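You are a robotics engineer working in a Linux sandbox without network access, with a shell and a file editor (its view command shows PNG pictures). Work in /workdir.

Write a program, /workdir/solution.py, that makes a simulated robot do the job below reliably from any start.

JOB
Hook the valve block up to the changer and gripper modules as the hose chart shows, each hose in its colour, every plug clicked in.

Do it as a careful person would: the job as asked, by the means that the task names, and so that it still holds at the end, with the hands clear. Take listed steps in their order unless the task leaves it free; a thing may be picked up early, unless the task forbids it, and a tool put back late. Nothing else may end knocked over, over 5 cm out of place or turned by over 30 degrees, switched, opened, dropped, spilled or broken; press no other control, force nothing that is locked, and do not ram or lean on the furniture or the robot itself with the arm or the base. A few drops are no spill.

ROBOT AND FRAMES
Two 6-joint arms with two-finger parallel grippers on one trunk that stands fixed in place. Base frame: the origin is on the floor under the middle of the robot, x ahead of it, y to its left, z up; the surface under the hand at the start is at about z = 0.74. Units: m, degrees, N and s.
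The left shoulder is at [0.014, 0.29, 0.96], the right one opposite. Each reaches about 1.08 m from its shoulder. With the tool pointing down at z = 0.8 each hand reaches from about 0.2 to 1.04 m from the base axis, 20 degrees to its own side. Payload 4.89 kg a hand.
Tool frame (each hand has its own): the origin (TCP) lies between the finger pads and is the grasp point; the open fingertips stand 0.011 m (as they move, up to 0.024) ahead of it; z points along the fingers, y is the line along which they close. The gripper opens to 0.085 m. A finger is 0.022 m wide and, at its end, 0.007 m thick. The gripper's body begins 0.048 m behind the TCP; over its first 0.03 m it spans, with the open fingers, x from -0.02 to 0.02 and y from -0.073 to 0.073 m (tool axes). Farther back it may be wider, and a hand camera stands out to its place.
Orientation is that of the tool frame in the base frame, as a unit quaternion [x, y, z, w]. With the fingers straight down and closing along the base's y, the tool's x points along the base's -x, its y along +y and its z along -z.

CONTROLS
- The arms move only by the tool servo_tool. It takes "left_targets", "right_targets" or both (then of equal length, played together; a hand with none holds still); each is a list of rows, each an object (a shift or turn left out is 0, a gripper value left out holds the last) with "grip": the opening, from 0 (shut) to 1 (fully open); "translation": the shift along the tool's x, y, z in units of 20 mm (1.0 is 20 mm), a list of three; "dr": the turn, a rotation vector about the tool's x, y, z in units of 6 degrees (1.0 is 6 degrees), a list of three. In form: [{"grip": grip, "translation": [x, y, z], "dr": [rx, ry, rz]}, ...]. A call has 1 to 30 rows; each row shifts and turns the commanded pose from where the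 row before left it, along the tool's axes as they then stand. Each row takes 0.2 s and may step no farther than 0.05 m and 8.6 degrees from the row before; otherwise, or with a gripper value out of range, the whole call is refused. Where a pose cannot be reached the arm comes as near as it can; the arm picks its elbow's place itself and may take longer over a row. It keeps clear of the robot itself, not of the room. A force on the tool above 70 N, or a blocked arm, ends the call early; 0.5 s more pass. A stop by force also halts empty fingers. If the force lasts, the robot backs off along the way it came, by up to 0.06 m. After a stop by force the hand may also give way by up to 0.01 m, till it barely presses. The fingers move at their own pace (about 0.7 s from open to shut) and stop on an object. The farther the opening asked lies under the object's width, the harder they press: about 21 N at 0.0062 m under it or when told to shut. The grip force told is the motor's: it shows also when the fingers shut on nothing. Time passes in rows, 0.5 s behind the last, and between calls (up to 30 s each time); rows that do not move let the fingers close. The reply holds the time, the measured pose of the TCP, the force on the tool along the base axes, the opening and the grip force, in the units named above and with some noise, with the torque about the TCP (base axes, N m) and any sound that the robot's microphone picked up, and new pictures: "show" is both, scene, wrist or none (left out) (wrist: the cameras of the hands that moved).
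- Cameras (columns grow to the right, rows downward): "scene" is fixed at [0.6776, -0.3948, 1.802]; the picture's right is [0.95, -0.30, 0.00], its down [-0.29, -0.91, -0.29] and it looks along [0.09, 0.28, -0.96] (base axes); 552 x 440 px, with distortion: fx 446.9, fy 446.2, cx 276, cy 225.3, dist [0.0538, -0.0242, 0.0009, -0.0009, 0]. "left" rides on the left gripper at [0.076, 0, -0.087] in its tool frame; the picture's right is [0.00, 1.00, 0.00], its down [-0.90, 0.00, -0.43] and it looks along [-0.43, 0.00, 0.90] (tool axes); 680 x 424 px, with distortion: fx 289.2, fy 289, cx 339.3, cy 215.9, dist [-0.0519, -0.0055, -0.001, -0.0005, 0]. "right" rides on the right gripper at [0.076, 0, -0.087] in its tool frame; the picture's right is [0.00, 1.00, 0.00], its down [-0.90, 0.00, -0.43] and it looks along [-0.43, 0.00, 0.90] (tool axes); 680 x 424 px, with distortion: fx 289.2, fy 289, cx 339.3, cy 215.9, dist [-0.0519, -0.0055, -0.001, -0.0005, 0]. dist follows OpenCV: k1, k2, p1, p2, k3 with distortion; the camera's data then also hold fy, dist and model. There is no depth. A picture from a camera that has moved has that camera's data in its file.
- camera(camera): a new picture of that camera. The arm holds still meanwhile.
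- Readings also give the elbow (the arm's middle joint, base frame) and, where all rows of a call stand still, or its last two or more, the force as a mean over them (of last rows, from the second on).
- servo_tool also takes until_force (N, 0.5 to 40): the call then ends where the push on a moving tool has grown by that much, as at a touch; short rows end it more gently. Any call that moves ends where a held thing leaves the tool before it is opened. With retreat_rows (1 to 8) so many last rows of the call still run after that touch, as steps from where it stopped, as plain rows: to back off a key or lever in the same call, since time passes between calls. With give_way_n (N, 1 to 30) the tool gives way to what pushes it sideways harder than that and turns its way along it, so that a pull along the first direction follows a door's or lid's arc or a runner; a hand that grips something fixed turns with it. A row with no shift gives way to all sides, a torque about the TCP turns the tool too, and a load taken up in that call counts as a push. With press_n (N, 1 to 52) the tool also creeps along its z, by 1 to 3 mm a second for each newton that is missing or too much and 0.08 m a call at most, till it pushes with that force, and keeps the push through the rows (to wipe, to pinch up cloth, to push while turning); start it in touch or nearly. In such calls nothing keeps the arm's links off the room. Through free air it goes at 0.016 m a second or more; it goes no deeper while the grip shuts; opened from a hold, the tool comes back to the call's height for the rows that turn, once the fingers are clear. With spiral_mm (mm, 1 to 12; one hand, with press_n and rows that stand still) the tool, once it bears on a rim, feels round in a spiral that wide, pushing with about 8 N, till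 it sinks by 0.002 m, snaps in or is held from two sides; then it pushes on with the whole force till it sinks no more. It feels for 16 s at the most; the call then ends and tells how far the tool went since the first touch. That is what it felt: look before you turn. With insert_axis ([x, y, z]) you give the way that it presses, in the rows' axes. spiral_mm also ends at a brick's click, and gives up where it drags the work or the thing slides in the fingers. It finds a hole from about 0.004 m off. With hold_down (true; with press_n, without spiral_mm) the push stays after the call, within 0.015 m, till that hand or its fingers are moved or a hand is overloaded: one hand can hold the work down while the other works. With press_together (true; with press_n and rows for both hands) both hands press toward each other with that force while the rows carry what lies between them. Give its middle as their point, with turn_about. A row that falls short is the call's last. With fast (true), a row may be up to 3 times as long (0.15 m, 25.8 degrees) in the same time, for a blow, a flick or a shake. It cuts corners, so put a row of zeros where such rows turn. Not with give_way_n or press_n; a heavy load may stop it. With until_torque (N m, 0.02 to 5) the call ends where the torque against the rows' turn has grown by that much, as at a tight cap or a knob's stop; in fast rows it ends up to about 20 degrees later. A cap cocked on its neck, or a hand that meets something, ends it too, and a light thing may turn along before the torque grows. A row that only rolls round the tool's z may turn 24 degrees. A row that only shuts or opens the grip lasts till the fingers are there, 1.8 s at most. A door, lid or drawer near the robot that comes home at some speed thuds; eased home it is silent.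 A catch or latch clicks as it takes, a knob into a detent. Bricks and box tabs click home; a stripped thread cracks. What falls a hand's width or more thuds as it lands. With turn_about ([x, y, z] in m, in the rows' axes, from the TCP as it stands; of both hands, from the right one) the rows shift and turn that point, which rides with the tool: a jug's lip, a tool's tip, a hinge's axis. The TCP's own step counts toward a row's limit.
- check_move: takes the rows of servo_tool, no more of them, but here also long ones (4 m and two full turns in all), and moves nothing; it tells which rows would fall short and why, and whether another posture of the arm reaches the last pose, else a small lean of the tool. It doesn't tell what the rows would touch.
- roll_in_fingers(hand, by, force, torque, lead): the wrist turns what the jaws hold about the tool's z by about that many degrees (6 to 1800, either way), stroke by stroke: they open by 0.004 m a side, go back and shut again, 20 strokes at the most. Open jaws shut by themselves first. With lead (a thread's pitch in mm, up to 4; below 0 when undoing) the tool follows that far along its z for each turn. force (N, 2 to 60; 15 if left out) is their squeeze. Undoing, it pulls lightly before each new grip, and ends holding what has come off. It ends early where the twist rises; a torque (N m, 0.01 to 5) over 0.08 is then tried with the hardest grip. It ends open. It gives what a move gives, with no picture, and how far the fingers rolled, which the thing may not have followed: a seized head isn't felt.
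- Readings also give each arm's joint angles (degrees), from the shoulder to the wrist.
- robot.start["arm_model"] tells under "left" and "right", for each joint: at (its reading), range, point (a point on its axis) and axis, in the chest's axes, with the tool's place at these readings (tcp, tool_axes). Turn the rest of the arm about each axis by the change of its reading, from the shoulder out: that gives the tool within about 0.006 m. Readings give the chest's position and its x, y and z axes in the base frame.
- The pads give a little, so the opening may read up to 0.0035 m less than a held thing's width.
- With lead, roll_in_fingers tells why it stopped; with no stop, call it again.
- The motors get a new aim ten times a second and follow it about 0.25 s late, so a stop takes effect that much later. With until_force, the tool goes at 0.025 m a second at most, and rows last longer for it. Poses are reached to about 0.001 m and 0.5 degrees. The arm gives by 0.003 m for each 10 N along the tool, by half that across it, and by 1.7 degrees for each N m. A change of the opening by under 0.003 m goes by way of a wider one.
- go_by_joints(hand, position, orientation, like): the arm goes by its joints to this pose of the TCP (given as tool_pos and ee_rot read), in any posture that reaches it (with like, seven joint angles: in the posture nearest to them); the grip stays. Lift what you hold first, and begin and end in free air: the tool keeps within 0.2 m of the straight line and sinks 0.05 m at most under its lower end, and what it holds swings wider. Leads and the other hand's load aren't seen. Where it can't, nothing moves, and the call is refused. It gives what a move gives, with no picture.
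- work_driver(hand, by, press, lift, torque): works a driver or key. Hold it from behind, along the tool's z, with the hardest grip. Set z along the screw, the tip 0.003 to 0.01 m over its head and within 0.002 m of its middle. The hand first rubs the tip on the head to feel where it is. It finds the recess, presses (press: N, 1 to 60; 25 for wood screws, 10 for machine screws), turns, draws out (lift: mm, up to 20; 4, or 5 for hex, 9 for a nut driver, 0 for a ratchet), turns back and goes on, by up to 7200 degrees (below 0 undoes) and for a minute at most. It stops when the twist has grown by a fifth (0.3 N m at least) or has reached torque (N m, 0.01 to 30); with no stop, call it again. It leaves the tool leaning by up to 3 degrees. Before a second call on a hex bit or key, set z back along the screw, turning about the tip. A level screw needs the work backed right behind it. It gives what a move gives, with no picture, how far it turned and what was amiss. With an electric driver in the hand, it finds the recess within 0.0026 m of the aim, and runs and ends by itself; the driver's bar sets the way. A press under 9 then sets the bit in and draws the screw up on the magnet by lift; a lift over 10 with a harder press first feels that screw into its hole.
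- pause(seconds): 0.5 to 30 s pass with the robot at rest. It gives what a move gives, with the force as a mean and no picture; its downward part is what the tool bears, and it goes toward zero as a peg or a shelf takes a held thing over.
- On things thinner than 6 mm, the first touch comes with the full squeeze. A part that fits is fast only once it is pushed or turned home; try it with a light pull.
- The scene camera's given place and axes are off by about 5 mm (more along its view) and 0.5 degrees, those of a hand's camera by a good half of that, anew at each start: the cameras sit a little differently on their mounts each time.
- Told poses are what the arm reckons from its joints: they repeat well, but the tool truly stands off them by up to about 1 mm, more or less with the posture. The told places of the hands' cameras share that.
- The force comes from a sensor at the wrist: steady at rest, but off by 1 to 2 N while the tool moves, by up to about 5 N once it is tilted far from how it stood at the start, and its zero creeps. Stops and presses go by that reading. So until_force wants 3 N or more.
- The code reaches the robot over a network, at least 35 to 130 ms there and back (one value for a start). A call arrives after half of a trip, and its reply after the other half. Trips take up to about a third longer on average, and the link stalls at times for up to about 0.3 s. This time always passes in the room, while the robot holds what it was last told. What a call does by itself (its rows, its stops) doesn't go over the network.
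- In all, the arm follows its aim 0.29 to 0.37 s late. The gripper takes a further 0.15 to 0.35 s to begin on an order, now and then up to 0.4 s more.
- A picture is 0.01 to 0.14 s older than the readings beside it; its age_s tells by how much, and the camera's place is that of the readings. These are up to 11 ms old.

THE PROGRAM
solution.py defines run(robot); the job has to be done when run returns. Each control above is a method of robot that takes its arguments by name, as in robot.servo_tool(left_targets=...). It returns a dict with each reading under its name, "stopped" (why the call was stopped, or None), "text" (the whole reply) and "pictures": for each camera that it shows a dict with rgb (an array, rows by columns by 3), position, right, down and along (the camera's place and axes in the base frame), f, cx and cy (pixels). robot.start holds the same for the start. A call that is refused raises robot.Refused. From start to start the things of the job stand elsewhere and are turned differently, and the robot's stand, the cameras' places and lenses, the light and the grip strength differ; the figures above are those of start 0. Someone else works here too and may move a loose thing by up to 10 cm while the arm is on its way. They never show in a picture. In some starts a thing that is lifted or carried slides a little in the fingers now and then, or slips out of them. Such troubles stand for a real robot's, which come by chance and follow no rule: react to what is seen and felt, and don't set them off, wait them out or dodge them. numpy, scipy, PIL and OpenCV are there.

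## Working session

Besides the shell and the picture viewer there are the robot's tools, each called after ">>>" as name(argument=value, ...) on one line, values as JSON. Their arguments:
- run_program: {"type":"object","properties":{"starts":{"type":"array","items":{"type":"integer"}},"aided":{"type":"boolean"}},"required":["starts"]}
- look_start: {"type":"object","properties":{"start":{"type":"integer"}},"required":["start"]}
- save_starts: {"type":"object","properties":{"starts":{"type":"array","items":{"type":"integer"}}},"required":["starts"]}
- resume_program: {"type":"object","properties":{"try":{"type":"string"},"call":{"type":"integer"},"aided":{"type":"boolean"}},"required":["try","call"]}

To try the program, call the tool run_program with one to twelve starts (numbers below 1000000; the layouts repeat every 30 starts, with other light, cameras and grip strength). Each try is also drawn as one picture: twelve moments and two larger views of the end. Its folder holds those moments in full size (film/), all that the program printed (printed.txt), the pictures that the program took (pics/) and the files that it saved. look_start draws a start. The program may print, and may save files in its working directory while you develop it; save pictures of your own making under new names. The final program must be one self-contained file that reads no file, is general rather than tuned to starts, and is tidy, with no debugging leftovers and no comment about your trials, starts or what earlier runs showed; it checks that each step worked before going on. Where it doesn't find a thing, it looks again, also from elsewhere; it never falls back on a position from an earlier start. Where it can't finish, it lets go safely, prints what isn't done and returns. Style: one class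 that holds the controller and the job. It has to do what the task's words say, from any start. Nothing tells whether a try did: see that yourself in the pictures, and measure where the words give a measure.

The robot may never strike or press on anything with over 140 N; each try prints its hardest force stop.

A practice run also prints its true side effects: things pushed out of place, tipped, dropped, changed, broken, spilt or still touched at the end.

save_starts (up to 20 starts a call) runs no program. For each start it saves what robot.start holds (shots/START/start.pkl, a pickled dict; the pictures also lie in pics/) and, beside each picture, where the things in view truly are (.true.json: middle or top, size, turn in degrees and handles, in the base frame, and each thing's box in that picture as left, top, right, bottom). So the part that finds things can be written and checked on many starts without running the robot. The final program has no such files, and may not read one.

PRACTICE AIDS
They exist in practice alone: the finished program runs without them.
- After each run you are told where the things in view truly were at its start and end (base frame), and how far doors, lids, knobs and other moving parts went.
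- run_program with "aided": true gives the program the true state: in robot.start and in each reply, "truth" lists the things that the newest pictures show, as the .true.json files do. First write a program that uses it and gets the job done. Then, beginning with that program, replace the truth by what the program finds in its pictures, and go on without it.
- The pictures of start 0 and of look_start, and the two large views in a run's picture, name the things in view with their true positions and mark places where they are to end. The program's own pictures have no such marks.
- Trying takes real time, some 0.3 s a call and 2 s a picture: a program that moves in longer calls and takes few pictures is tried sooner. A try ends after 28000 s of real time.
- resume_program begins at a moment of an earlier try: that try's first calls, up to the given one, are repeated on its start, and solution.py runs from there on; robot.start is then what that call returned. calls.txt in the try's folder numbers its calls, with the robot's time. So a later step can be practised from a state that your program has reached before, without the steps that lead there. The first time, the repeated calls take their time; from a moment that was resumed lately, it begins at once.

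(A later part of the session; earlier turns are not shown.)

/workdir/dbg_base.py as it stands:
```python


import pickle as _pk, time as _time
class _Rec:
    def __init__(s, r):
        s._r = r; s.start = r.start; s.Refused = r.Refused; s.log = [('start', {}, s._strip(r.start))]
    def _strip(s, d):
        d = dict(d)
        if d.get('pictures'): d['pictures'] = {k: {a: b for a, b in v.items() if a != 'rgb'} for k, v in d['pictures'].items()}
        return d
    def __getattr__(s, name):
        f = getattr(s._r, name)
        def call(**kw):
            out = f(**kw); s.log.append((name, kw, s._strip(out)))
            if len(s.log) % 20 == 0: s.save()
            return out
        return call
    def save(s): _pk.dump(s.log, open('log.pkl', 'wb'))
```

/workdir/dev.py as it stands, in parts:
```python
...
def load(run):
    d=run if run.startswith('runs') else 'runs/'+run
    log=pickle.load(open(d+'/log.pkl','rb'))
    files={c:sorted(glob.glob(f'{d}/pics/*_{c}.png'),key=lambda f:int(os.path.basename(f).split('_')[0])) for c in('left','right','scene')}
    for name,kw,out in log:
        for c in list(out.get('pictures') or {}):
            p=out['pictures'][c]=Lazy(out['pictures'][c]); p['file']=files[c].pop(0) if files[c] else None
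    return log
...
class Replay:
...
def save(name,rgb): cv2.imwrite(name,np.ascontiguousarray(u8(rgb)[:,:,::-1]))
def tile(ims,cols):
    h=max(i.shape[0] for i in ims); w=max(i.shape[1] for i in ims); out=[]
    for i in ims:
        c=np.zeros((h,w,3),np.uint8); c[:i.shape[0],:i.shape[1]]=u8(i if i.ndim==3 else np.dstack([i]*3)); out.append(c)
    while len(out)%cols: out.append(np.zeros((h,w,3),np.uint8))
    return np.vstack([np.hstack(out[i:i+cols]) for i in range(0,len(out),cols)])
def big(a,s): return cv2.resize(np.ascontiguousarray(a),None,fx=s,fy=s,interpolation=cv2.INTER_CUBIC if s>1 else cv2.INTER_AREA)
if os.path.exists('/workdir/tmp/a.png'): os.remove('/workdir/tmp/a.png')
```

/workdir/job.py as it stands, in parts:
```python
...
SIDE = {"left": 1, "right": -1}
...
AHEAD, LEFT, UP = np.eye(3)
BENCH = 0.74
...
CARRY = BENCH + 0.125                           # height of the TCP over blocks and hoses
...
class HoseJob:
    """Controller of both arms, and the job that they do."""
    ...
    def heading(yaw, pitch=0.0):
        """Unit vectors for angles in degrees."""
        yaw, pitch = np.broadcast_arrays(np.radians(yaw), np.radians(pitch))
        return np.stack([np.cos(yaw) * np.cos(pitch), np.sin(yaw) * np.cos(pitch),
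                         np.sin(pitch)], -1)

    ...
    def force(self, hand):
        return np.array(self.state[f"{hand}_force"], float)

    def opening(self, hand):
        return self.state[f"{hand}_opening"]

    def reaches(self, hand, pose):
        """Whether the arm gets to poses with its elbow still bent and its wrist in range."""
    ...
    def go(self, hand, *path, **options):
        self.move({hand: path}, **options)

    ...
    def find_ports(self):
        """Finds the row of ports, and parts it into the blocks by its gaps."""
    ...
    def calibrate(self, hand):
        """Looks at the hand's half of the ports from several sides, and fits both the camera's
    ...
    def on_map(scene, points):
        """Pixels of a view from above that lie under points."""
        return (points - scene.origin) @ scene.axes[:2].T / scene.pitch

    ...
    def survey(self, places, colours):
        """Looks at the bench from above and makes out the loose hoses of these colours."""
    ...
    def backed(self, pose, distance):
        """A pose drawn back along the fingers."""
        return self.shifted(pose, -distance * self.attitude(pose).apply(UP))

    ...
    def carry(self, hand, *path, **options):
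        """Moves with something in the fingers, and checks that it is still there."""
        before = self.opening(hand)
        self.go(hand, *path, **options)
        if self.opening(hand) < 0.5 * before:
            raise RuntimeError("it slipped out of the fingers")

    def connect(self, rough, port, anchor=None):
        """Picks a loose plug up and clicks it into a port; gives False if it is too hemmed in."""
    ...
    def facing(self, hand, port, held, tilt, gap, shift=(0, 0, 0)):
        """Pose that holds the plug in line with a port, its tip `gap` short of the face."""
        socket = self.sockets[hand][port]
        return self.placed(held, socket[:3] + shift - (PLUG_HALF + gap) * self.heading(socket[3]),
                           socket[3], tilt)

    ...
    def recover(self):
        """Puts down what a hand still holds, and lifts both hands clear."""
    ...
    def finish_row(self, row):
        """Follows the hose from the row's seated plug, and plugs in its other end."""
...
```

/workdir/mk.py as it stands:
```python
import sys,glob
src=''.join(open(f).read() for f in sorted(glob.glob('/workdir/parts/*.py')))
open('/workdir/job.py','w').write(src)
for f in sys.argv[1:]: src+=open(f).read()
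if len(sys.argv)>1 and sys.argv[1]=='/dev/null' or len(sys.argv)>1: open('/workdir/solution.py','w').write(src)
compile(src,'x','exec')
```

View /workdir/runs/009_start0/film.png

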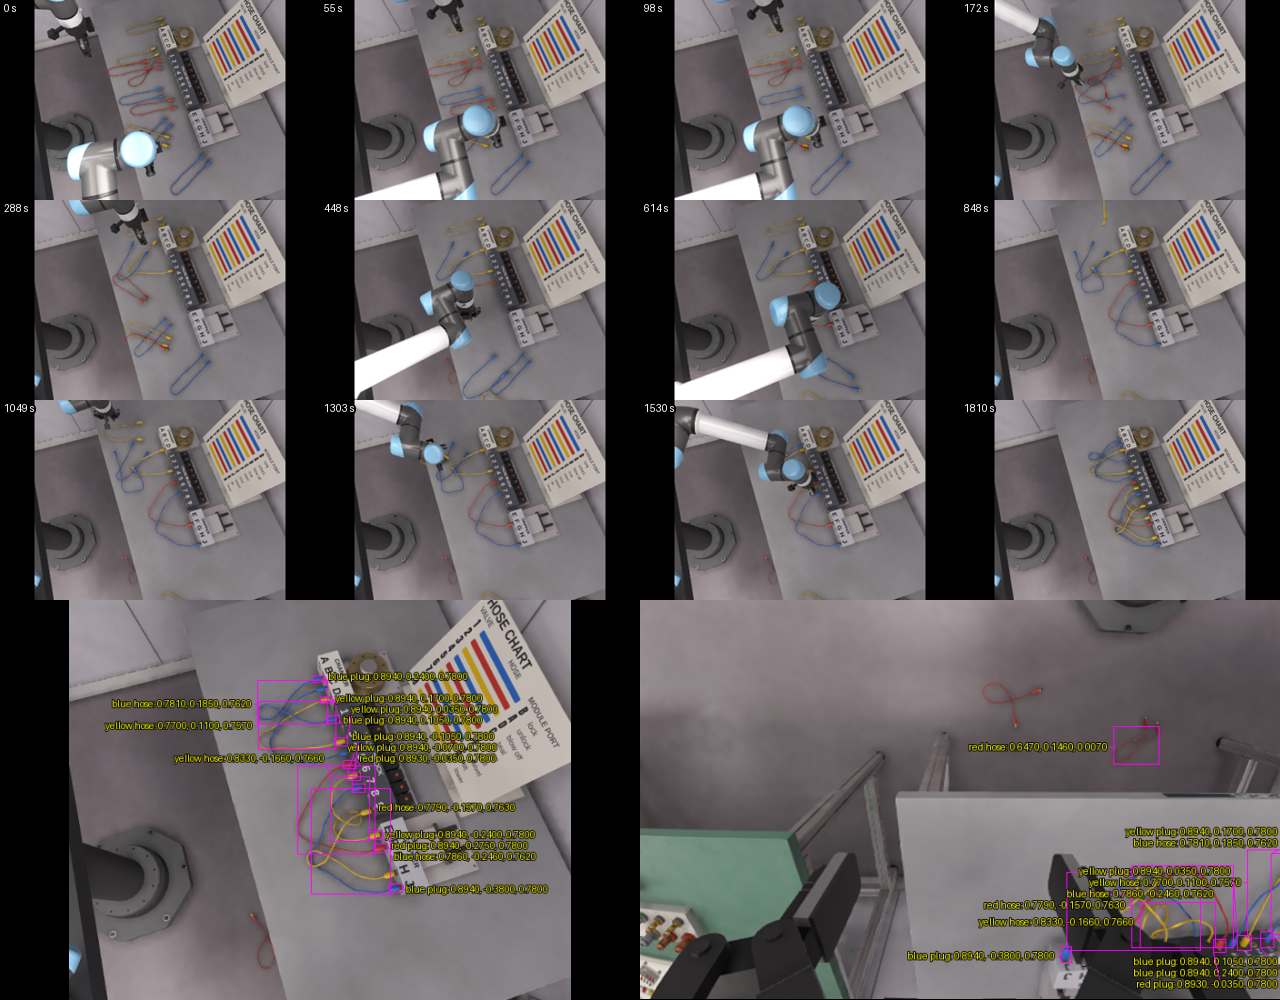

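```bash
cd /workdir; cat > dbg_run.py <<'E'
import builtins as _b, traceback as _tb, os as _os
_LOG=[]; _DIR=['.']
def print(*a):
    s=' '.join(str(x) for x in a); _LOG.append(s)
    if _J and not _J[0].replay: open('log.txt','a').write(s+'\n')
    elif _DIR[0]=='.': _b.print(s)
_J=[]
def _f(x):
    if isinstance(x,Record):
        if hasattr(x,'ends'): return 'H['+','.join(_f(e) for e in x.ends)+f' c{x.certainty:.0f}]'
        if hasattr(x,'at'): return f"{'RYB'[x.colour]}({x.at[0]:.3f},{x.at[1]:.3f}"+(f",{x.at[2]:.4f}" if abs(x.at[2]-0.747)>1e-6 else '')+f" y{x.yaw:.0f}"+(f" p{x.pitch:.0f}" if getattr(x,'pitch',0) else '')+f" s{getattr(x,'score',0):.2f})"
        if hasattr(x,'hoses'): return f'scene({len(x.plugs)},{"".join(str(len(h.ends)) for h in x.hoses)},c{min([h.certainty for h in x.hoses],default=0):.1f})'
        return '#'
    if isinstance(x,np.ndarray): return str(np.round(x,4).tolist()).replace(' ','') if x.size<8 else '#'
    if isinstance(x,(float,np.floating)): return f'{x:.4f}'
    if isinstance(x,(list,tuple)): return '('+','.join(_f(e) for e in x)+')' if len(x)<10 else '#'
    if isinstance(x,dict): return '{'+','.join(f'{k}:{_f(v)}' for k,v in x.items())+'}' if len(x)<4 else '#'
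    return '#' if callable(x) else str(x)
def _n(s): return len(s.robot.log)-1 if not s.replay else s.robot.i
def _wrap(name,pre,post):
    if not hasattr(HoseJob,name): return
    f=getattr(HoseJob,name)
    def g(s,*a,**k):
        if pre: print(f'[{_n(s)}]',name,*(pre(s,a) if callable(pre) else [_f(x) for x in a]))
        out=f(s,*a,**k)
        if post: print(f'  [{_n(s)}]',name,post(s,a,out) if callable(post) else _f(out))
        return out
    setattr(HoseJob,name,g)
_pan=HoseJob.panorama
def _p(s,*a,**k): s._views=_pan(s,*a,**k); return s._views
HoseJob.panorama=_p
def _sv(s,a,sc):
    V=s._views; src=np.argmin([np.abs(sc.ground[...,1]-v.eye[1])+~v.seen for v in V],axis=0)
    im=sum(v.rgb*(src==k)[...,None] for k,v in enumerate(V)); im=np.uint8(np.clip(im*150/np.median(im[sc.seen]),0,255))[:,:,::-1].copy()
    cv2.imwrite(f'{_DIR[0]}/sv_{_n(s):03d}.jpg',im)
    _pk.dump([(h.colour,s.on_map(sc,h.course),[s.on_map(sc,e.at) for e in h.ends]) for h in sc.hoses],open(f'{_DIR[0]}/sv_{_n(s):03d}.pkl','wb'))
    return _f(sc)
_wrap('connect',1,0); _wrap('lay_aside',lambda s,a:[_f(a[1])],0); _wrap('survey',0,_sv); _wrap('locate_part',0,1); _wrap('crowding',0,1)
_wrap('read_chart',0,lambda s,a,o:''.join('ABCD.........EFGHJ'[r[1]]+'ryb'[r[2]] for r in o))
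_wrap('held_plug',0,lambda s,a,o:f'{_f(o[0]-a[2])} tilt {o[1]:.0f} was {a[3]:.0f}')
_wrap('take',0,lambda s,a,o:f"{a[0]} {_f(a[1])} op {s.opening(a[0])} F {s.force(a[0])}")
_wrap('push',0,lambda s,a,o:f"{o:.4f} {s.heard} F {s.force(a[0])}")
_wrap('laying_paths',0,lambda s,a,o:_f(a[3][0]) if len(o)==1 else None)
_pr=print
def print(*a):
    if a[-1] is not None: _pr(*a)
    if sum(l.startswith('Trying') for l in _LOG)>9: raise KeyboardInterrupt
def run(robot,replay=False):
    r=robot if replay else _Rec(robot); j=HoseJob(r); j.replay=replay; _J[:]=[j]
    try: j.run()
    except KeyboardInterrupt: pass
    except Exception: _pr(_tb.format_exc()); _b.print(_tb.format_exc()[-600:])
    finally:
        if not replay: r.save(); _b.print(len(j.seated),'seated; aside',j.moves_aside,'|',' '.join(l[14:60] for l in _LOG if l.startswith('Trying'))[:400])
E
cat > rp.py <<'E'
# replay a run with the present code: python rp.py run [stop] [quiet]
import sys,os
from dev import *
g={}
exec(open('job.py').read()+open('dbg_base.py').read()+open('dbg_run.py').read(),g)
run=sys.argv[1]; r=Replay(run,int(sys.argv[2]) if len(sys.argv)>2 else None)
if len(sys.argv)>3: g['_DIR'][0]='runs/'+run
else: g['cv2']=type('C',(),{**{k:staticmethod(getattr(cv2,k)) if callable(getattr(cv2,k)) else getattr(cv2,k) for k in dir(cv2) if not k.startswith('_')},'imwrite':staticmethod(lambda *a:0)}); g['_pk']=type('P',(),{'dump':staticmethod(lambda *a:0)})
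try: g['run'](r,True)
except Done: pass
if len(sys.argv)>3: open(f'runs/{run}/log2.txt','w').write('\n'.join(g['_LOG']))
E
cat > sv.py <<'E'
# python sv.py run first last [cols scale trace]
import sys,glob,cv2,numpy as np,pickle,os
from dev import tile
run,a,b=sys.argv[1],int(sys.argv[2]),int(sys.argv[3]); cols=int(sys.argv[4]) if len(sys.argv)>4 else 3; sc=float(sys.argv[5]) if len(sys.argv)>5 else 0.5
ims=[]
for f in sorted(glob.glob(f'runs/{run}/sv_*.jpg')):
    n=int(f[-7:-4])
    if a<=n<=b:
        im=cv2.imread(f)
        if len(sys.argv)>6:
            for c,course,ends in pickle.load(open(f[:-3]+'pkl','rb')):
                cv2.polylines(im,[np.int32(course+2)],False,(255,255,255),1)
                for e in ends: cv2.circle(im,np.int32(e).tolist(),12,(0,255,0),1)
        im=cv2.resize(im[:420,40:1112],None,fx=sc,fy=sc,interpolation=cv2.INTER_AREA); cv2.putText(im,str(n),(5,20),0,0.6,(0,255,0),2); ims.append(im)
cv2.imwrite('tmp/a.png',tile(ims,cols))
E
python rp.py 009_start5 420 q & python rp.py 009_start0 300 q; wait; ls runs/009_start0 | head -50 | tr '\n' ' '; grep "laying\|lay_aside" runs/009_start0/log2.txt runs/009_start5/log2.txt -h; python sv.py 009_start0 0 260 3 0.5
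```

```text
calls.txt film film.png log.pkl log.txt log2.txt pics printed.txt solution.py sv_022.jpg sv_022.pkl sv_035.jpg sv_035.pkl sv_048.jpg sv_048.pkl sv_060.jpg sv_060.pkl sv_073.jpg sv_073.pkl sv_086.jpg sv_086.pkl sv_100.jpg sv_100.pkl sv_113.jpg sv_113.pkl sv_119.jpg sv_119.pkl sv_131.jpg sv_131.pkl sv_145.jpg sv_145.pkl sv_158.jpg sv_158.pkl sv_171.jpg sv_171.pkl sv_183.jpg sv_183.pkl sv_197.jpg sv_197.pkl sv_208.jpg sv_208.pkl sv_216.jpg sv_216.pkl sv_227.jpg sv_227.pkl sv_240.jpg sv_240.pkl sv_252.jpg sv_252.pkl sv_264.jpg [22] lay_aside H[R(0.847,-0.115 y-7 s0.87),R(0.841,-0.159 y-6 s0.84) c25]
  [28] laying_paths [0.5951,-0.2388,-60.0]
[35] lay_aside H[R(0.783,0.147 y-3 s0.84),R(0.780,0.103 y-4 s0.83) c18]
  [41] laying_paths [0.6351,0.0812,-75.0]
[48] lay_aside H[R(0.742,-0.053 y-71 s0.84),R(0.833,0.067 y-4 s0.78) c2]
  [54] laying_paths [0.5951,0.0612,-60.0]
[60] lay_aside H[R(0.863,0.123 y-22 s0.82),R(0.726,-0.057 y-91 s0.81) c7]
  [66] laying_paths [0.5951,0.1012,75.0]
[73] lay_aside H[B(0.810,-0.077 y-6 s0.83),B(0.789,0.051 y17 s0.79) c18]
  [79] laying_paths [0.6151,0.1012,45.0]
[119] lay_aside H[B(0.778,-0.205 y25 s0.81),B(0.797,-0.246 y27 s0.79) c16]
  [125] laying_paths [0.6151,-0.4988,30.0]
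[131] lay_aside H[Y(0.711,-0.310 y-22 s0.71),Y(0.728,-0.299 y-34 s0.70) c25]
  [137] laying_paths [0.6551,-0.5788,0.0]
[171] lay_aside H[B(0.765,-0.398 y24 s0.80),B(0.800,-0.496 y24 s0.77) c23]
  [177] laying_paths [0.6951,-0.5588,0.0]
[197] lay_aside H[B(0.919,-0.087,0.7440 y0 s0.00),B(0.898,-0.401 y-62 s0.64) c24]
  [202] laying_paths [0.6351,-0.3788,0.0]
[208] lay_aside H[B(0.918,-0.087,0.7440 y0 s0.00),B(0.898,-0.401 y-61 s0.65) c24]
[216] lay_aside H[B(0.918,-0.088,0.7440 y0 s0.00),B(0.898,-0.400 y-62 s0.65) c24]
  [221] laying_paths [0.6551,-0.3188,-30.0]
[240] lay_aside H[Y(0.953,0.393 y0 s0.66),Y(0.953,0.349 y-1 s0.64) c25]
  [246] laying_paths [0.5951,0.4012,-15.0]
[252] lay_aside H[Y(0.800,0.338 y-36 s0.78),Y(0.804,0.314 y-12 s0.74) c25]
  [258] laying_paths [0.5951,0.4012,-15.0]
[264] lay_aside H[Y(0.813,0.374 y-21 s0.77),Y(0.797,0.306 y-12 s0.75) c25]
  [270] laying_paths [0.5951,0.4012,-15.0]
[276] lay_aside H[B(0.908,-0.546 y-64 s0.61),B(0.908,-0.602 y-34 s0.59) c25]
  [282] laying_paths [0.6551,0.0212,90.0]
[289] lay_aside H[Y(0.794,0.306 y-6 s0.77),Y(0.822,0.391 y-12 s0.76) c25]
  [295] laying_paths [0.5951,0.4012,-15.0]
[22] lay_aside H[R(0.824,0.115 y-2 s0.86),R(0.822,0.071 y-3 s0.86) c25]
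  [28] laying_paths [0.6144,0.4899,-15.0]
[35] lay_aside H[R(0.830,0.156 y-13 s0.89),R(0.839,0.200 y-14 s0.88) c25]
  [41] laying_paths [0.6744,0.4299,0.0]
[180] lay_aside H[R(0.918,-0.223,0.7440 y0 s0.00),R(0.849,0.146 y-122 s0.62) c13]
[213] lay_aside H[B(0.903,-0.429 y-0 s0.73),B(0.904,-0.386 y-2 s0.70) c24]
  [219] laying_paths [0.5944,-0.3901,0.0]
[252] lay_aside H[R(0.813,0.591 y20 s0.89),R(0.859,0.468 y5 s0.69) c1]
  [258] laying_paths [0.6544,0.5099,0.0]
[264] lay_aside H[Y(0.748,0.397 y2 s0.86),Y(0.745,0.335 y-7 s0.81) c24]
  [270] laying_paths [0.6344,0.0899,-90.0]
[334] lay_aside H[R(0.851,0.556 y-13 s0.89),R(0.881,0.488 y5 s0.86) c26]
  [340] laying_paths [0.6944,0.5099,-15.0]
[363] lay_aside H[R(0.917,0.322,0.7440 y0 s0.00),R(0.882,0.221 y-5 s0.75) c23]
[375] lay_aside H[R(0.917,0.329,0.7440 y0 s0.00),R(0.884,0.238 y-3 s0.73) c23]
  [380] laying_paths [0.5944,0.3899,0.0]
```

View /workdir/tmp/a.png

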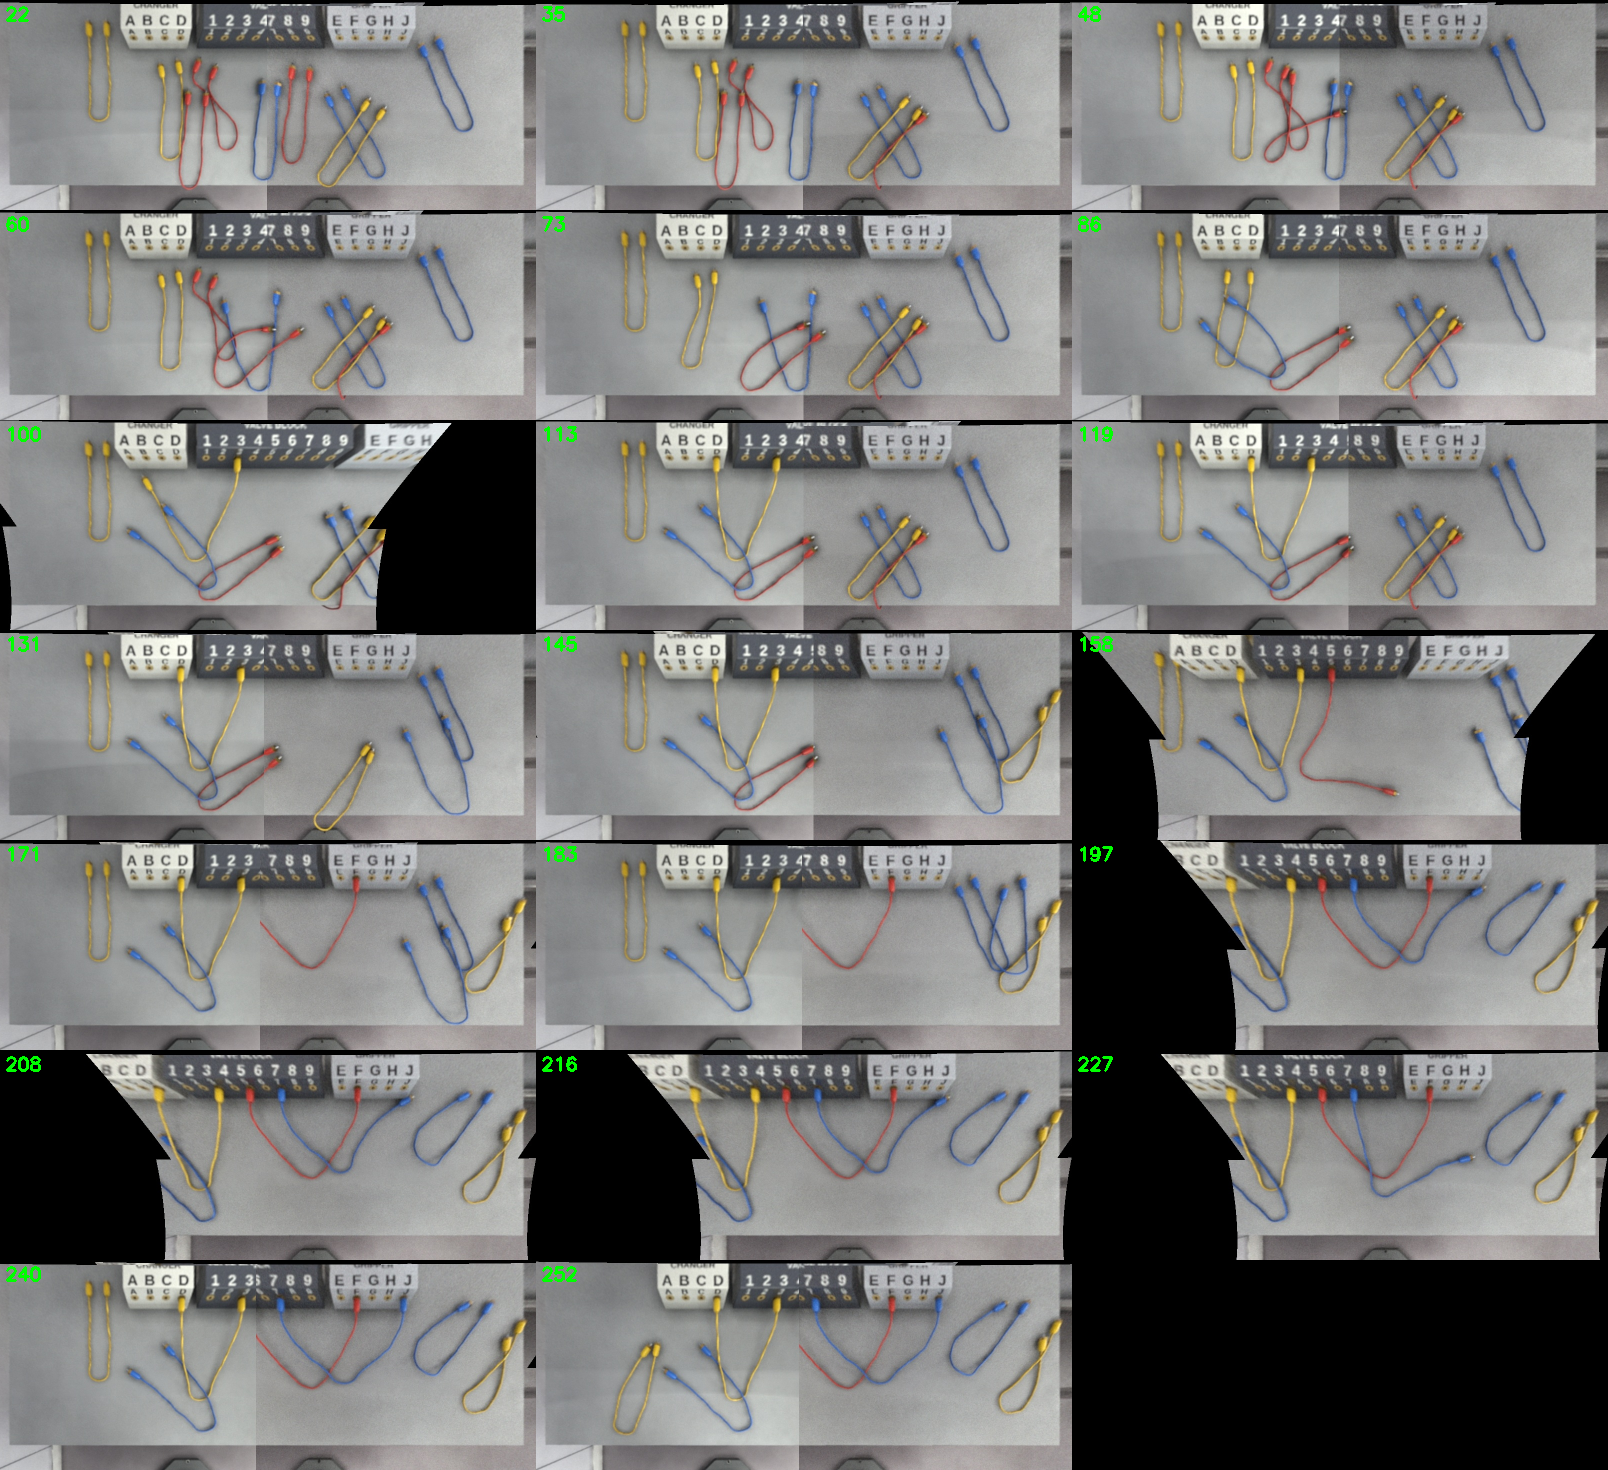

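```bash
cd /workdir; python sv.py 009_start5 0 420 3 0.45
```

```text
(no output)
```

View /workdir/tmp/a.png

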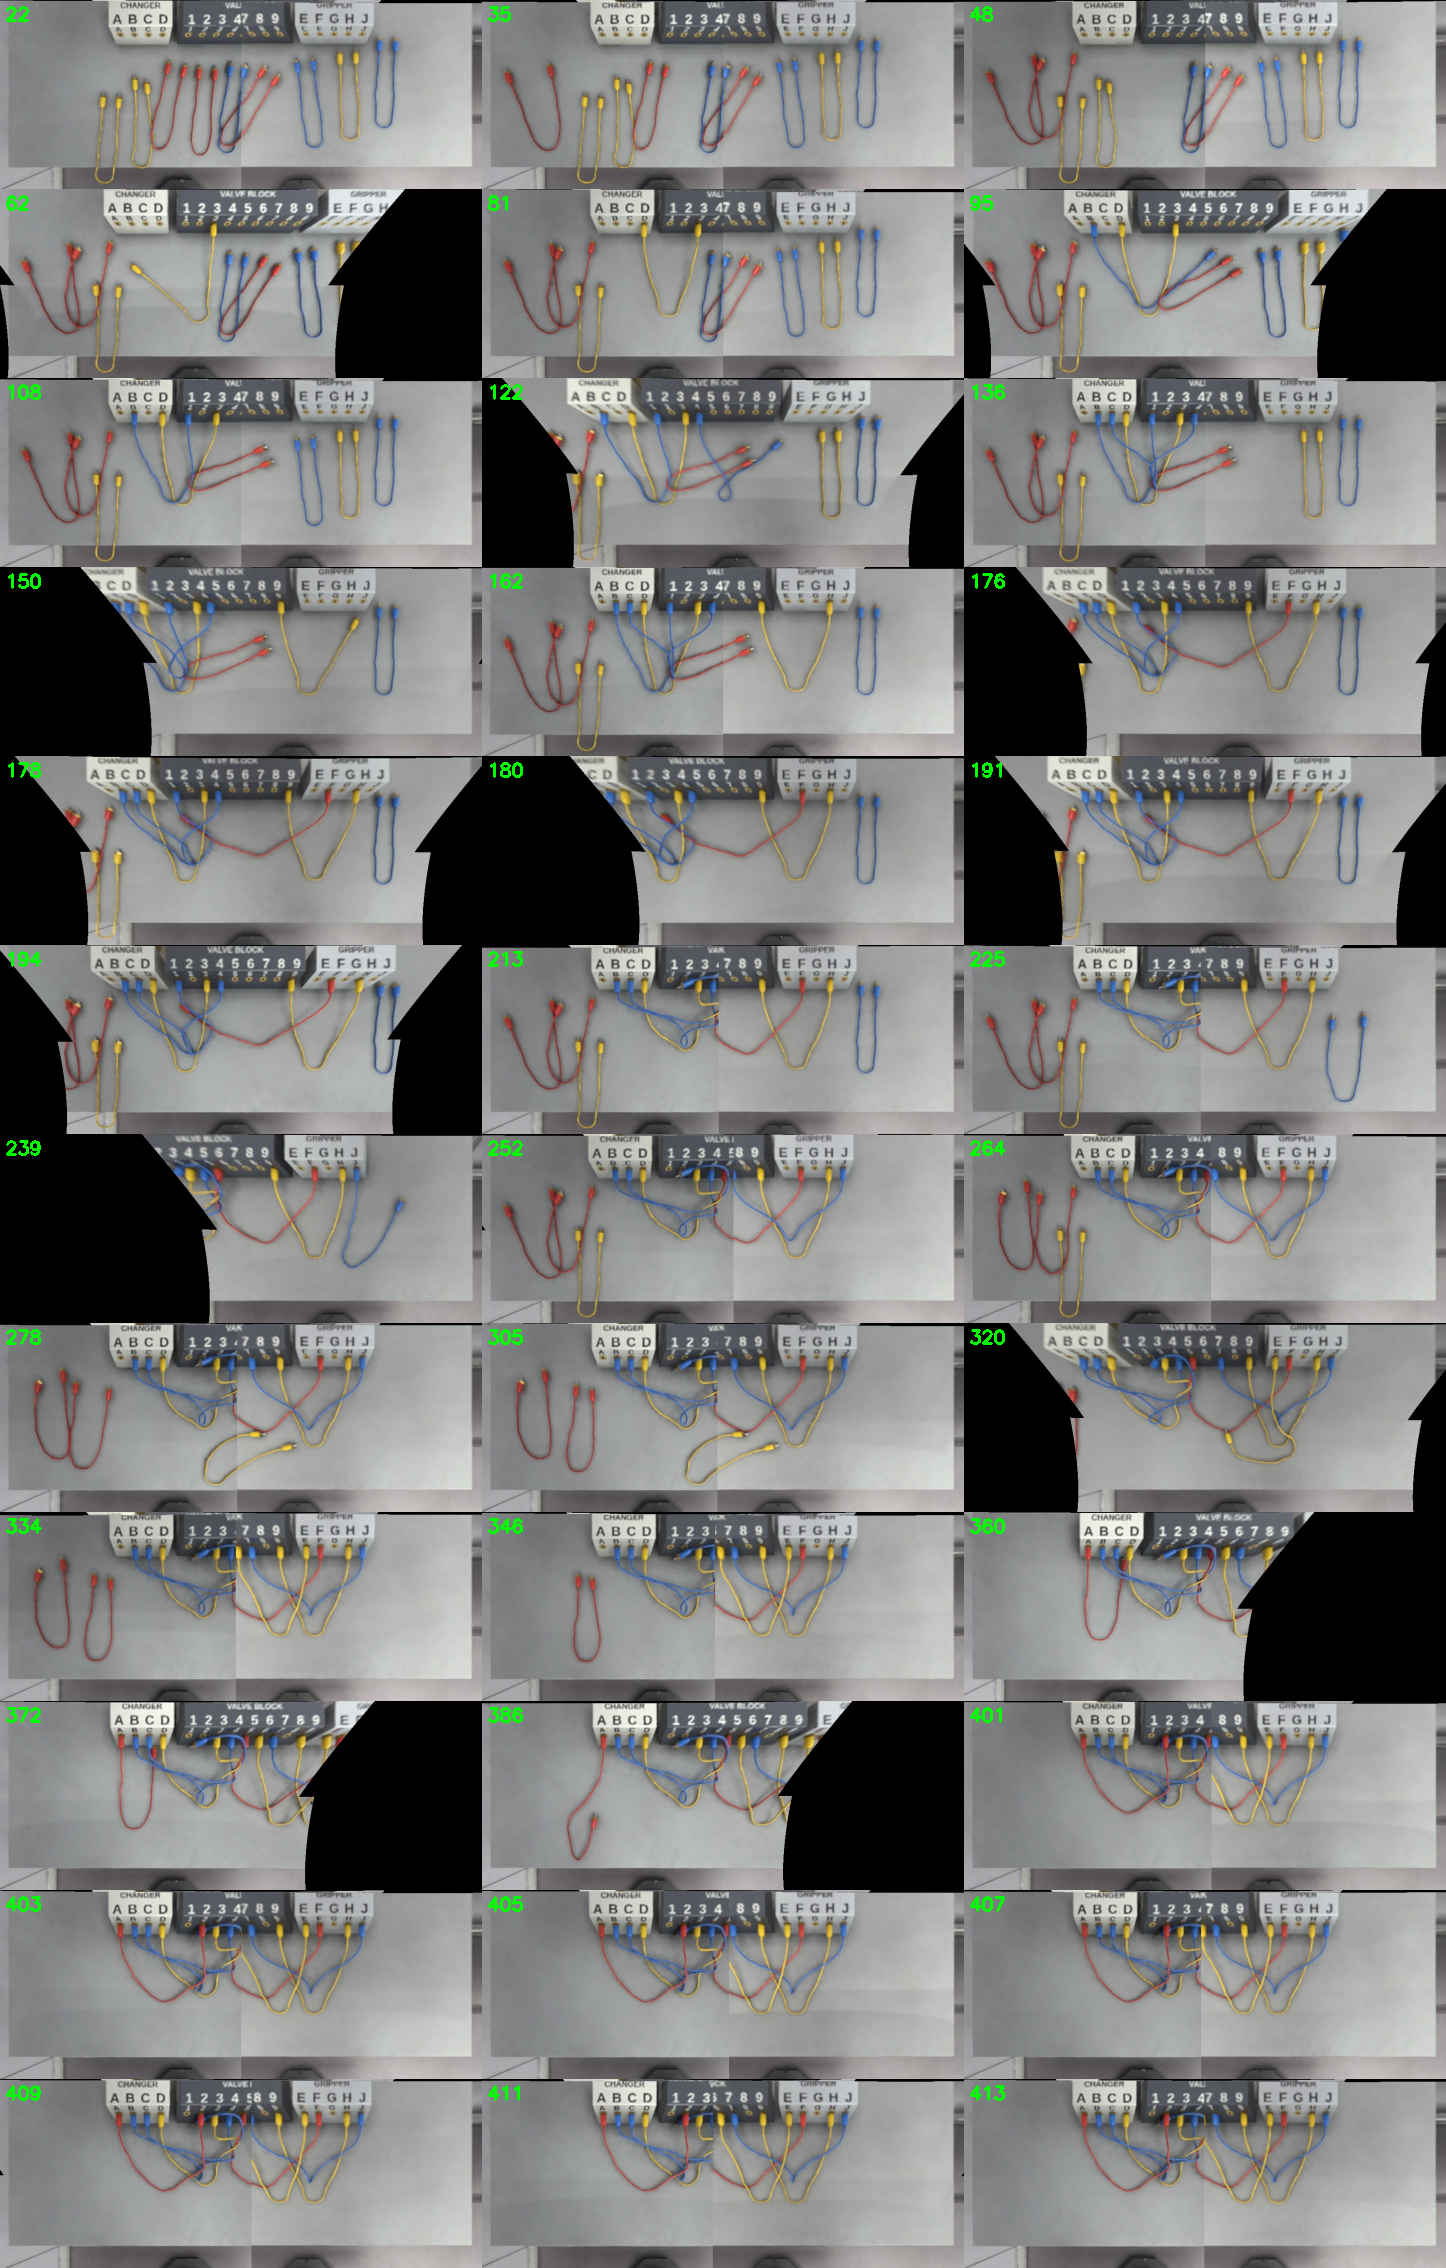

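```bash
cd /workdir; cat > t_reach.py <<'E'
from dev import *
class R: start=pickle.load(open('shots/0/start.pkl','rb'))
j=HoseJob(R)
ys=np.arange(0.7,-0.5,-0.01)
def rng(x,z,yaw,tilt):
    ok=j.reaches('left',np.array([[x,y,z,yaw,tilt,0] for y in ys])); return f'{ys[ok].min():.2f}' if ok.any() else '  -  '
print('port', [(t,rng(0.885,0.80,0,t),rng(0.885-0.09*np.sin(np.radians(t)),0.80+0.085,0,t)) for t in (10,15,20,28,35)])
for z in (1.2,1.28):
  for x in (0.62,0.7,0.78,0.85): print(z,x,[(t,rng(x,z,0,t)) for t in (20,40,55,70)])
for x in (0.6,0.64,0.7,0.8): print('pick',x,[(yaw,rng(x,0.77,yaw,20),rng(x,0.86,yaw,20)) for yaw in (-150,-120,-90,0,90,120)])
print(j.state['arm_model']['left'])
E
python t_reach.py; ls shots | tr '\n' ' '; python -c "
import json;d=json.load(open('/workdir/shots/3/pics/000_scene.true.json'));print(str(d)[:1500])"
```

```text
port [(10, '-0.04', '-0.05'), (15, '-0.07', '-0.09'), (20, '-0.10', '-0.13'), (28, '-0.14', '-0.18'), (35, '-0.16', '-0.21')]
1.2 0.62 [(20, '-0.20'), (40, '-0.28'), (55, '-0.32'), (70, '-0.34')]
1.2 0.7 [(20, '-0.13'), (40, '-0.23'), (55, '-0.27'), (70, '-0.30')]
1.2 0.78 [(20, '-0.03'), (40, '-0.16'), (55, '-0.21'), (70, '-0.24')]
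1.2 0.85 [(20, '0.08'), (40, '-0.08'), (55, '-0.15'), (70, '-0.18')]
1.28 0.62 [(20, '-0.12'), (40, '-0.22'), (55, '-0.28'), (70, '-0.31')]
1.28 0.7 [(20, '-0.04'), (40, '-0.17'), (55, '-0.23'), (70, '-0.26')]
1.28 0.78 [(20, '0.07'), (40, '-0.09'), (55, '-0.16'), (70, '-0.20')]
1.28 0.85 [(20, '0.25'), (40, '-0.00'), (55, '-0.09'), (70, '-0.14')]
pick 0.6 [(-150, '-0.29', '-0.28'), (-120, '-0.35', '-0.34'), (-90, '-0.39', '-0.39'), (0, '-0.37', '-0.36'), (90, '-0.23', '-0.21'), (120, '-0.20', '-0.18')]
pick 0.64 [(-150, '-0.26', '-0.24'), (-120, '-0.32', '-0.31'), (-90, '-0.36', '-0.35'), (0, '-0.34', '-0.33'), (90, '-0.19', '-0.18'), (120, '-0.16', '-0.15')]
pick 0.7 [(-150, '-0.19', '-0.17'), (-120, '-0.26', '-0.24'), (-90, '-0.31', '-0.30'), (0, '-0.30', '-0.29'), (90, '-0.14', '-0.13'), (120, '-0.10', '-0.08')]
pick 0.8 [(-150, '-0.03', '-0.00'), (-120, '-0.12', '-0.10'), (-90, '-0.19', '-0.18'), (0, '-0.21', '-0.20'), (90, '-0.03', '-0.01'), (120, '0.03', '0.06')]
{'at': [19.45, 10.51, 0.0, 85.37, 95.93, 89.99, 19.45], 'range': [[-170.0, 170.0], [-95.0, 112.0], [0.0, 0.0], [2.0, 164.0], [-66.0, 273.0], [-170.0, 170.0], [-175.0, 175.0]], 'point': [[0.06, 0.42, 0.0], [0.0141, 0.2899, 0.0], [0.0141, 0.2899, 0.0], [0.1308, 0.3876, 0.4179], [0.4985, 0.2577, 0.3777], [0.4562, 0.138, 0.3777], [0.5506, 0.1046, 0.2778]], 'axis': [[0.0, 0.0, -1.0], [0.333, 0.9429, 0.0], [0.0, 0.0, 0.0], [0.333, 0.9429, 0.0], [-0.333, -0.9429, 0.0], [0.9429, -0.333, 0.0009], [-0.0008, 0.0005, 1.0]], 'slides': [False, False, False, False, False, False, False], 'tcp': [0.5507, 0.1046, 0.1357], 'tool_axes': [[-1.0, 0.0, -0.0008], [0.0, 1.0, -0.0005], [0.0008, -0.0005, -1.0]]}
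0 1 10 11 12 13 14 15 16 17 18 19 2 20 21 22 23 24 25 26 27 28 29 3 4 5 6 7 8 9 {'time_s': 0.0, 'things': [{'name': 'blue hose', 'centre': [0.717, -0.015, 0.743], 'corners': [[0.621, -0.002, 0.742], [0.62, -0.031, 0.742], [0.83, -0.032, 0.747], [0.825, 0.01, 0.747]], 'top_z': 0.747, 'box': [262, 231, 325, 310]}, {'name': 'blue plug', 'centre': [0.844, 0.013, 0.747], 'size': [0.016, 0.014, 0.042], 'yaw': -79.0, 'tilt': 90, 'foot_top_z': [0.74, 0.754], 'box': [308, 217, 318, 233]}, {'name': 'blue plug', 'centre': [0.849, -0.032, 0.747], 'size': [0.016, 0.014, 0.042], 'yaw': -91.0, 'tilt': 90, 'foot_top_z': [0.74, 0.754], 'box': [323, 227, 334, 241]}, {'name': 'red hose', 'centre': [0.685, 0.19, 0.743], 'corners': [[0.591, 0.185, 0.742], [0.792, 0.159, 0.747], [0.796, 0.202, 0.747], [0.593, 0.213, 0.742]], 'top_z': 0.747, 'box': [186, 195, 254, 265]}, {'name': 'red plug', 'centre': [0.816, 0.201, 0.747], 'size': [0.016, 0.014, 0.042], 'yaw': -95.0, 'tilt': 90, 'foot_top_z': [0.74, 0.754], 'box': [239, 184, 252, 197]}, {'name': 'red plug', 'centre': [0.812, 0.157, 0.747], 'size': [0.016, 0.014, 0.042], 'yaw': -95.0, 'tilt': 90, 'foot_top_z': [0.74, 0.754], 'box': [252, 194, 265, 208]}, {'name': 'yellow hose', 'centre': [0.797, 0.431, 0.743], 'corners': [[0.702, 0.438, 0.742], [0.899, 0.384, 0.747], [0.909, 0.427, 0.747], [0.711, 0.472, 0.742]], 'top_z': 0.747, 'box': [137, 113, 210, 173]}, {'name': 'yellow plug', 'centre': [0.928, 0.423, 0.747], 'size': [0.016, 0.014, 0.042], 'yaw': -103.0, 'tilt': 90, 'foot_top_z': [0.74, 0.754], 'box': [198, 104, 212, 115]
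```

```bash
cd /workdir; ls runs; ls /tmp/bash_jobs.$UID | wc -l; python - <<'E'
import json,glob
for s in range(30):
    P={}
    for f in glob.glob(f'/workdir/shots/{s}/pics/*.true.json'):
        for t in json.load(open(f))['things']:
            if 'plug' in t['name']: P[tuple(t['centre'])]=t
    print(s,len(P),end='; ')
E
```

```text
003_start0
004_start0
005_start0
006_start0
007_start1
007_start19
007_start21
007_start4
008_start0
008_start11
008_start14
008_start2
008_start5
008_start8
009_start0
009_start5
1
0 10; 1 10; 2 10; 3 10; 4 10; 5 10; 6 10; 7 10; 8 10; 9 10; 10 10; 11 10; 12 10; 13 10; 14 10; 15 10; 16 10; 17 10; 18 10; 19 10; 20 10; 21 10; 22 10; 23 10; 24 10; 25 10; 26 10; 27 10; 28 10; 29 10; 
```

```bash
cd /workdir; cat > x_hang.py <<'E'

def hoist(self, hand, port, held, tilt, landing, spy):
    start=self.aim[hand].copy()
    other='right' if hand=='left' else 'left'
    def snap(tag):
        if not spy: return
        o=self.robot.camera(camera=other); cv2.imwrite(f'spy_{len(self.robot.log):03d}_{tag}.jpg',o['pictures'][other]['rgb'][:,:,::-1])
        print(tag,_f(self.aim[hand]),[(t['name'][:1],t['centre']) for t in o.get('truth',[]) if 'plug' in t['name'] and (t['centre'][2]>0.79)])
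    above=self.facing(hand,port,held,tilt,0.011,0.028*UP)
    H=BENCH+0.52
    top=np.r_[min(start[0],0.80),start[1],H,0,55,0]
    mid=(start+top)/2; mid[0]=min(start[0],0.84)
    self.carry(hand,self.backed(start,0.02),mid,step=0.03); snap('mid')
    self.carry(hand,top,step=0.03); snap('top'); snap('top2')
    L=np.r_[landing,BENCH]
    d=(above[:3]-L)*[1,1,0]; D=np.linalg.norm(d); d/=D; yaw=np.degrees(np.arctan2(d[1],d[0]))
    over=np.r_[L[:2]+0.06*self.heading(yaw/2)[:2],H,yaw/2,55,0]
    self.carry(hand,over,step=0.025,rest=3); snap('over')
    path=[]
    end=self.backed(above,CARRY-above[2])
    for k,a in enumerate(np.radians([15,30,45,60])):
        r=0.47-0.03*k/3
        p=L+min(r*np.sin(a),D-0.02)*d+r*np.cos(a)*UP
        f=(k+1)/5
        path.append(np.r_[p,yaw/2*(1-f**2),55+(end[4]-55)*f,0])
    self.carry(hand,path[0],step=0.02); snap('a15')
    self.carry(hand,path[1],step=0.02); snap('a30')
    self.carry(hand,*path[2:],step=0.025); snap('a60')
    self.carry(hand,end,above,step=0.025,rest=1,show='wrist')
def xrun(self):
    self.find_ports(); self.calibrate('left'); self.calibrate('right')
    self.chart=[(4+i,m,c) for i,(m,c) in enumerate(zip((1,0,3,2,14,13,17,15,16),(2,0,1,2,0,1,2,0,1)))]
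    mid=(self.ports[0,1]+self.ports[-1,1])/2
    if mid<-0.03: seq=[(2,(0.808,-0.036),2,(0.64,-0.08)),(0,(0.862,0.125),0,(0.64,-0.02)),(1,(0.858,0.171),9,(0.64,0.2)),(1,(0.953,0.393),3,(0.64,-0.1))]
    else: seq=[(0,(0.825,0.116),8,(0.64,-0.24)),(2,(0.836,0.029),2,(0.64,-0.02)),(0,(0.839,0.2),0,(0.64,0.05)),(1,(0.785,0.263),9,(0.64,0.25))]
    bring=HoseJob.bring; hp=HoseJob.held_plug
    def held_plug(s,hand,colour,held,tilt):
        o=hp(s,hand,colour,held,tilt); return held,tilt,o[2]
    HoseJob.held_plug=held_plug
    for n,(c,xy,port,landing) in enumerate(seq):
      try:
        self.recover()
        sc=self.survey({h:mid+0.25*s for h,s in SIDE.items()},[c])
        plug=min((p for p in sc.plugs if p.colour==c),key=lambda p:np.linalg.norm(p.at[:2]-xy))
        self.strangers=[p for p in sc.plugs]
        def mr(hand):
            other='right' if hand=='left' else 'left'
            p=np.array([0.55,-0.62*SIDE[hand],1.08,75*SIDE[hand],50,0])
            if np.linalg.norm(self.aim[other]-p)>1: self.go(other,p)
        self.make_room=mr
        HoseJob.bring=lambda s,h,p,held,tilt,anchor: hoist(s,h,p,held,tilt,landing,n<3)
        self.setbacks=[plug.at]*3
        ok=self.connect(plug,port)
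        self.setbacks=[]
        HoseJob.bring=bring; del self.make_room
        if not ok: continue
        self.trailing=np.r_[landing,BENCH]
        self.finish_row(next(r for r in self.chart if port in r[:2]))
      except RuntimeError as e: print('Trying again:',e)
    self.recover(); self.survey({h:mid+0.25*s for h,s in SIDE.items()},[])
HoseJob.run=xrun
E
python mk.py dbg_base.py dbg_run.py x_hang.py
```

```text
(no output)
```

>>> run_program(starts=[0,5], aided=true)

```text
start 0: the program ran to its end; ended at 362 s after 170 calls; force stops 0; side effects: none; picture: runs/010_start0/film.png
truly, at the start (base frame, m): blue hose middle [0.677, -0.047, 0.743]; blue plug middle [0.808, -0.036, 0.747], turned -94.0 degrees; blue plug middle [0.804, -0.079, 0.747], turned -94.0 degrees; red hose middle [0.651, 0.137, 0.743]; red plug middle [0.782, 0.148, 0.747], turned -95.0 degrees; red plug middle [0.778, 0.104, 0.747], turned -95.0 degrees; yellow hose middle [0.823, 0.37, 0.743]; yellow plug middle [0.953, 0.394, 0.747], turned -89.0 degrees; yellow plug middle [0.953, 0.349, 0.747], turned -89.0 degrees; blue hose middle [0.791, -0.513, 0.743]; blue plug middle [0.901, -0.439, 0.747], turned -66.0 degrees; blue plug middle [0.919, -0.479, 0.747], turned -66.0 degrees; red hose middle [0.741, 0.073, 0.743]; red plug middle [0.862, 0.125, 0.747], turned -112.0 degrees; red plug middle [0.845, 0.084, 0.747], turned -112.0 degrees; yellow hose middle [0.726, 0.187, 0.743]
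truly, at the end (base frame, m): blue hose middle [0.774, 0.102, 0.759]; blue plug middle [0.894, 0.205, 0.78], turned -90.0 degrees; blue plug middle [0.894, 0.0, 0.78], turned -90.0 degrees; red hose middle [0.651, 0.136, 0.743]; red plug middle [0.782, 0.148, 0.747], turned -93.0 degrees; red plug middle [0.777, 0.105, 0.747], turned -93.0 degrees; yellow hose middle [0.768, 0.11, 0.769]; yellow plug middle [0.894, 0.17, 0.78], turned -90.0 degrees; yellow plug middle [0.894, 0.036, 0.78], turned 88.0 degrees; blue hose middle [0.791, -0.513, 0.743]; blue plug middle [0.901, -0.439, 0.747], turned -66.0 degrees; blue plug middle [0.919, -0.479, 0.747], turned -66.0 degrees; red hose middle [0.787, 0.144, 0.756]; red plug middle [0.893, 0.275, 0.78], turned -90.0 degrees; red plug middle [0.894, 0.07, 0.78], turned -90.0 degrees; yellow hose middle [0.731, -0.002, 0.753]
7 seated; aside 1 | there is no way to lay the hose aside

start 5: the program ran to its end; ended at 320 s after 152 calls; force stops 0; side effects: none; picture: runs/010_start5/film.png
truly, at the start (base frame, m): blue hose middle [0.704, 0.026, 0.744]; blue plug middle [0.835, 0.03, 0.747], turned -98.0 degrees; blue plug middle [0.829, -0.014, 0.747], turned -102.0 degrees; red hose middle [0.709, 0.208, 0.744]; red plug middle [0.839, 0.201, 0.747], turned -105.0 degrees; red plug middle [0.83, 0.157, 0.747], turned -105.0 degrees; yellow hose middle [0.618, 0.369, 0.743]; yellow plug middle [0.749, 0.38, 0.747], turned -95.0 degrees; yellow plug middle [0.745, 0.336, 0.747], turned -95.0 degrees; blue hose middle [0.772, -0.403, 0.743]; blue plug middle [0.902, -0.385, 0.747], turned -92.0 degrees; blue plug middle [0.901, -0.429, 0.747], turned -92.0 degrees; red hose middle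 [0.695, 0.104, 0.743]; red plug middle [0.825, 0.116, 0.747], turned -94.0 degrees; red plug middle [0.822, 0.072, 0.747], turned -94.0 degrees; yellow hose middle [0.661, 0.271, 0.743]
truly, at the end (base frame, m): blue hose middle [0.774, 0.152, 0.758]; blue plug middle [0.893, 0.254, 0.779], turned -90.0 degrees; blue plug middle [0.894, 0.05, 0.78], turned -90.0 degrees; red hose middle [0.775, 0.222, 0.759]; red plug middle [0.894, 0.324, 0.78], turned -90.0 degrees; red plug middle [0.894, 0.12, 0.78], turned -90.0 degrees; yellow hose middle [0.617, 0.369, 0.743]; yellow plug middle [0.748, 0.379, 0.747], turned -97.0 degrees; yellow plug middle [0.745, 0.334, 0.747], turned -94.0 degrees; blue hose middle [0.772, -0.403, 0.743]; blue plug middle [0.902, -0.385, 0.747], turned -92.0 degrees; blue plug middle [0.901, -0.429, 0.747], turned -92.0 degrees; red hose middle [0.687, -0.01, 0.743]; red plug middle [0.824, 0.118, 0.747], turned -62.0 degrees; red plug middle [0.732, -0.196, 0.747], turned -153.0 degrees; yellow hose middle [0.786, -0.108, 0.757]
6 seated; aside 0 | a move ended early: out of reach
```

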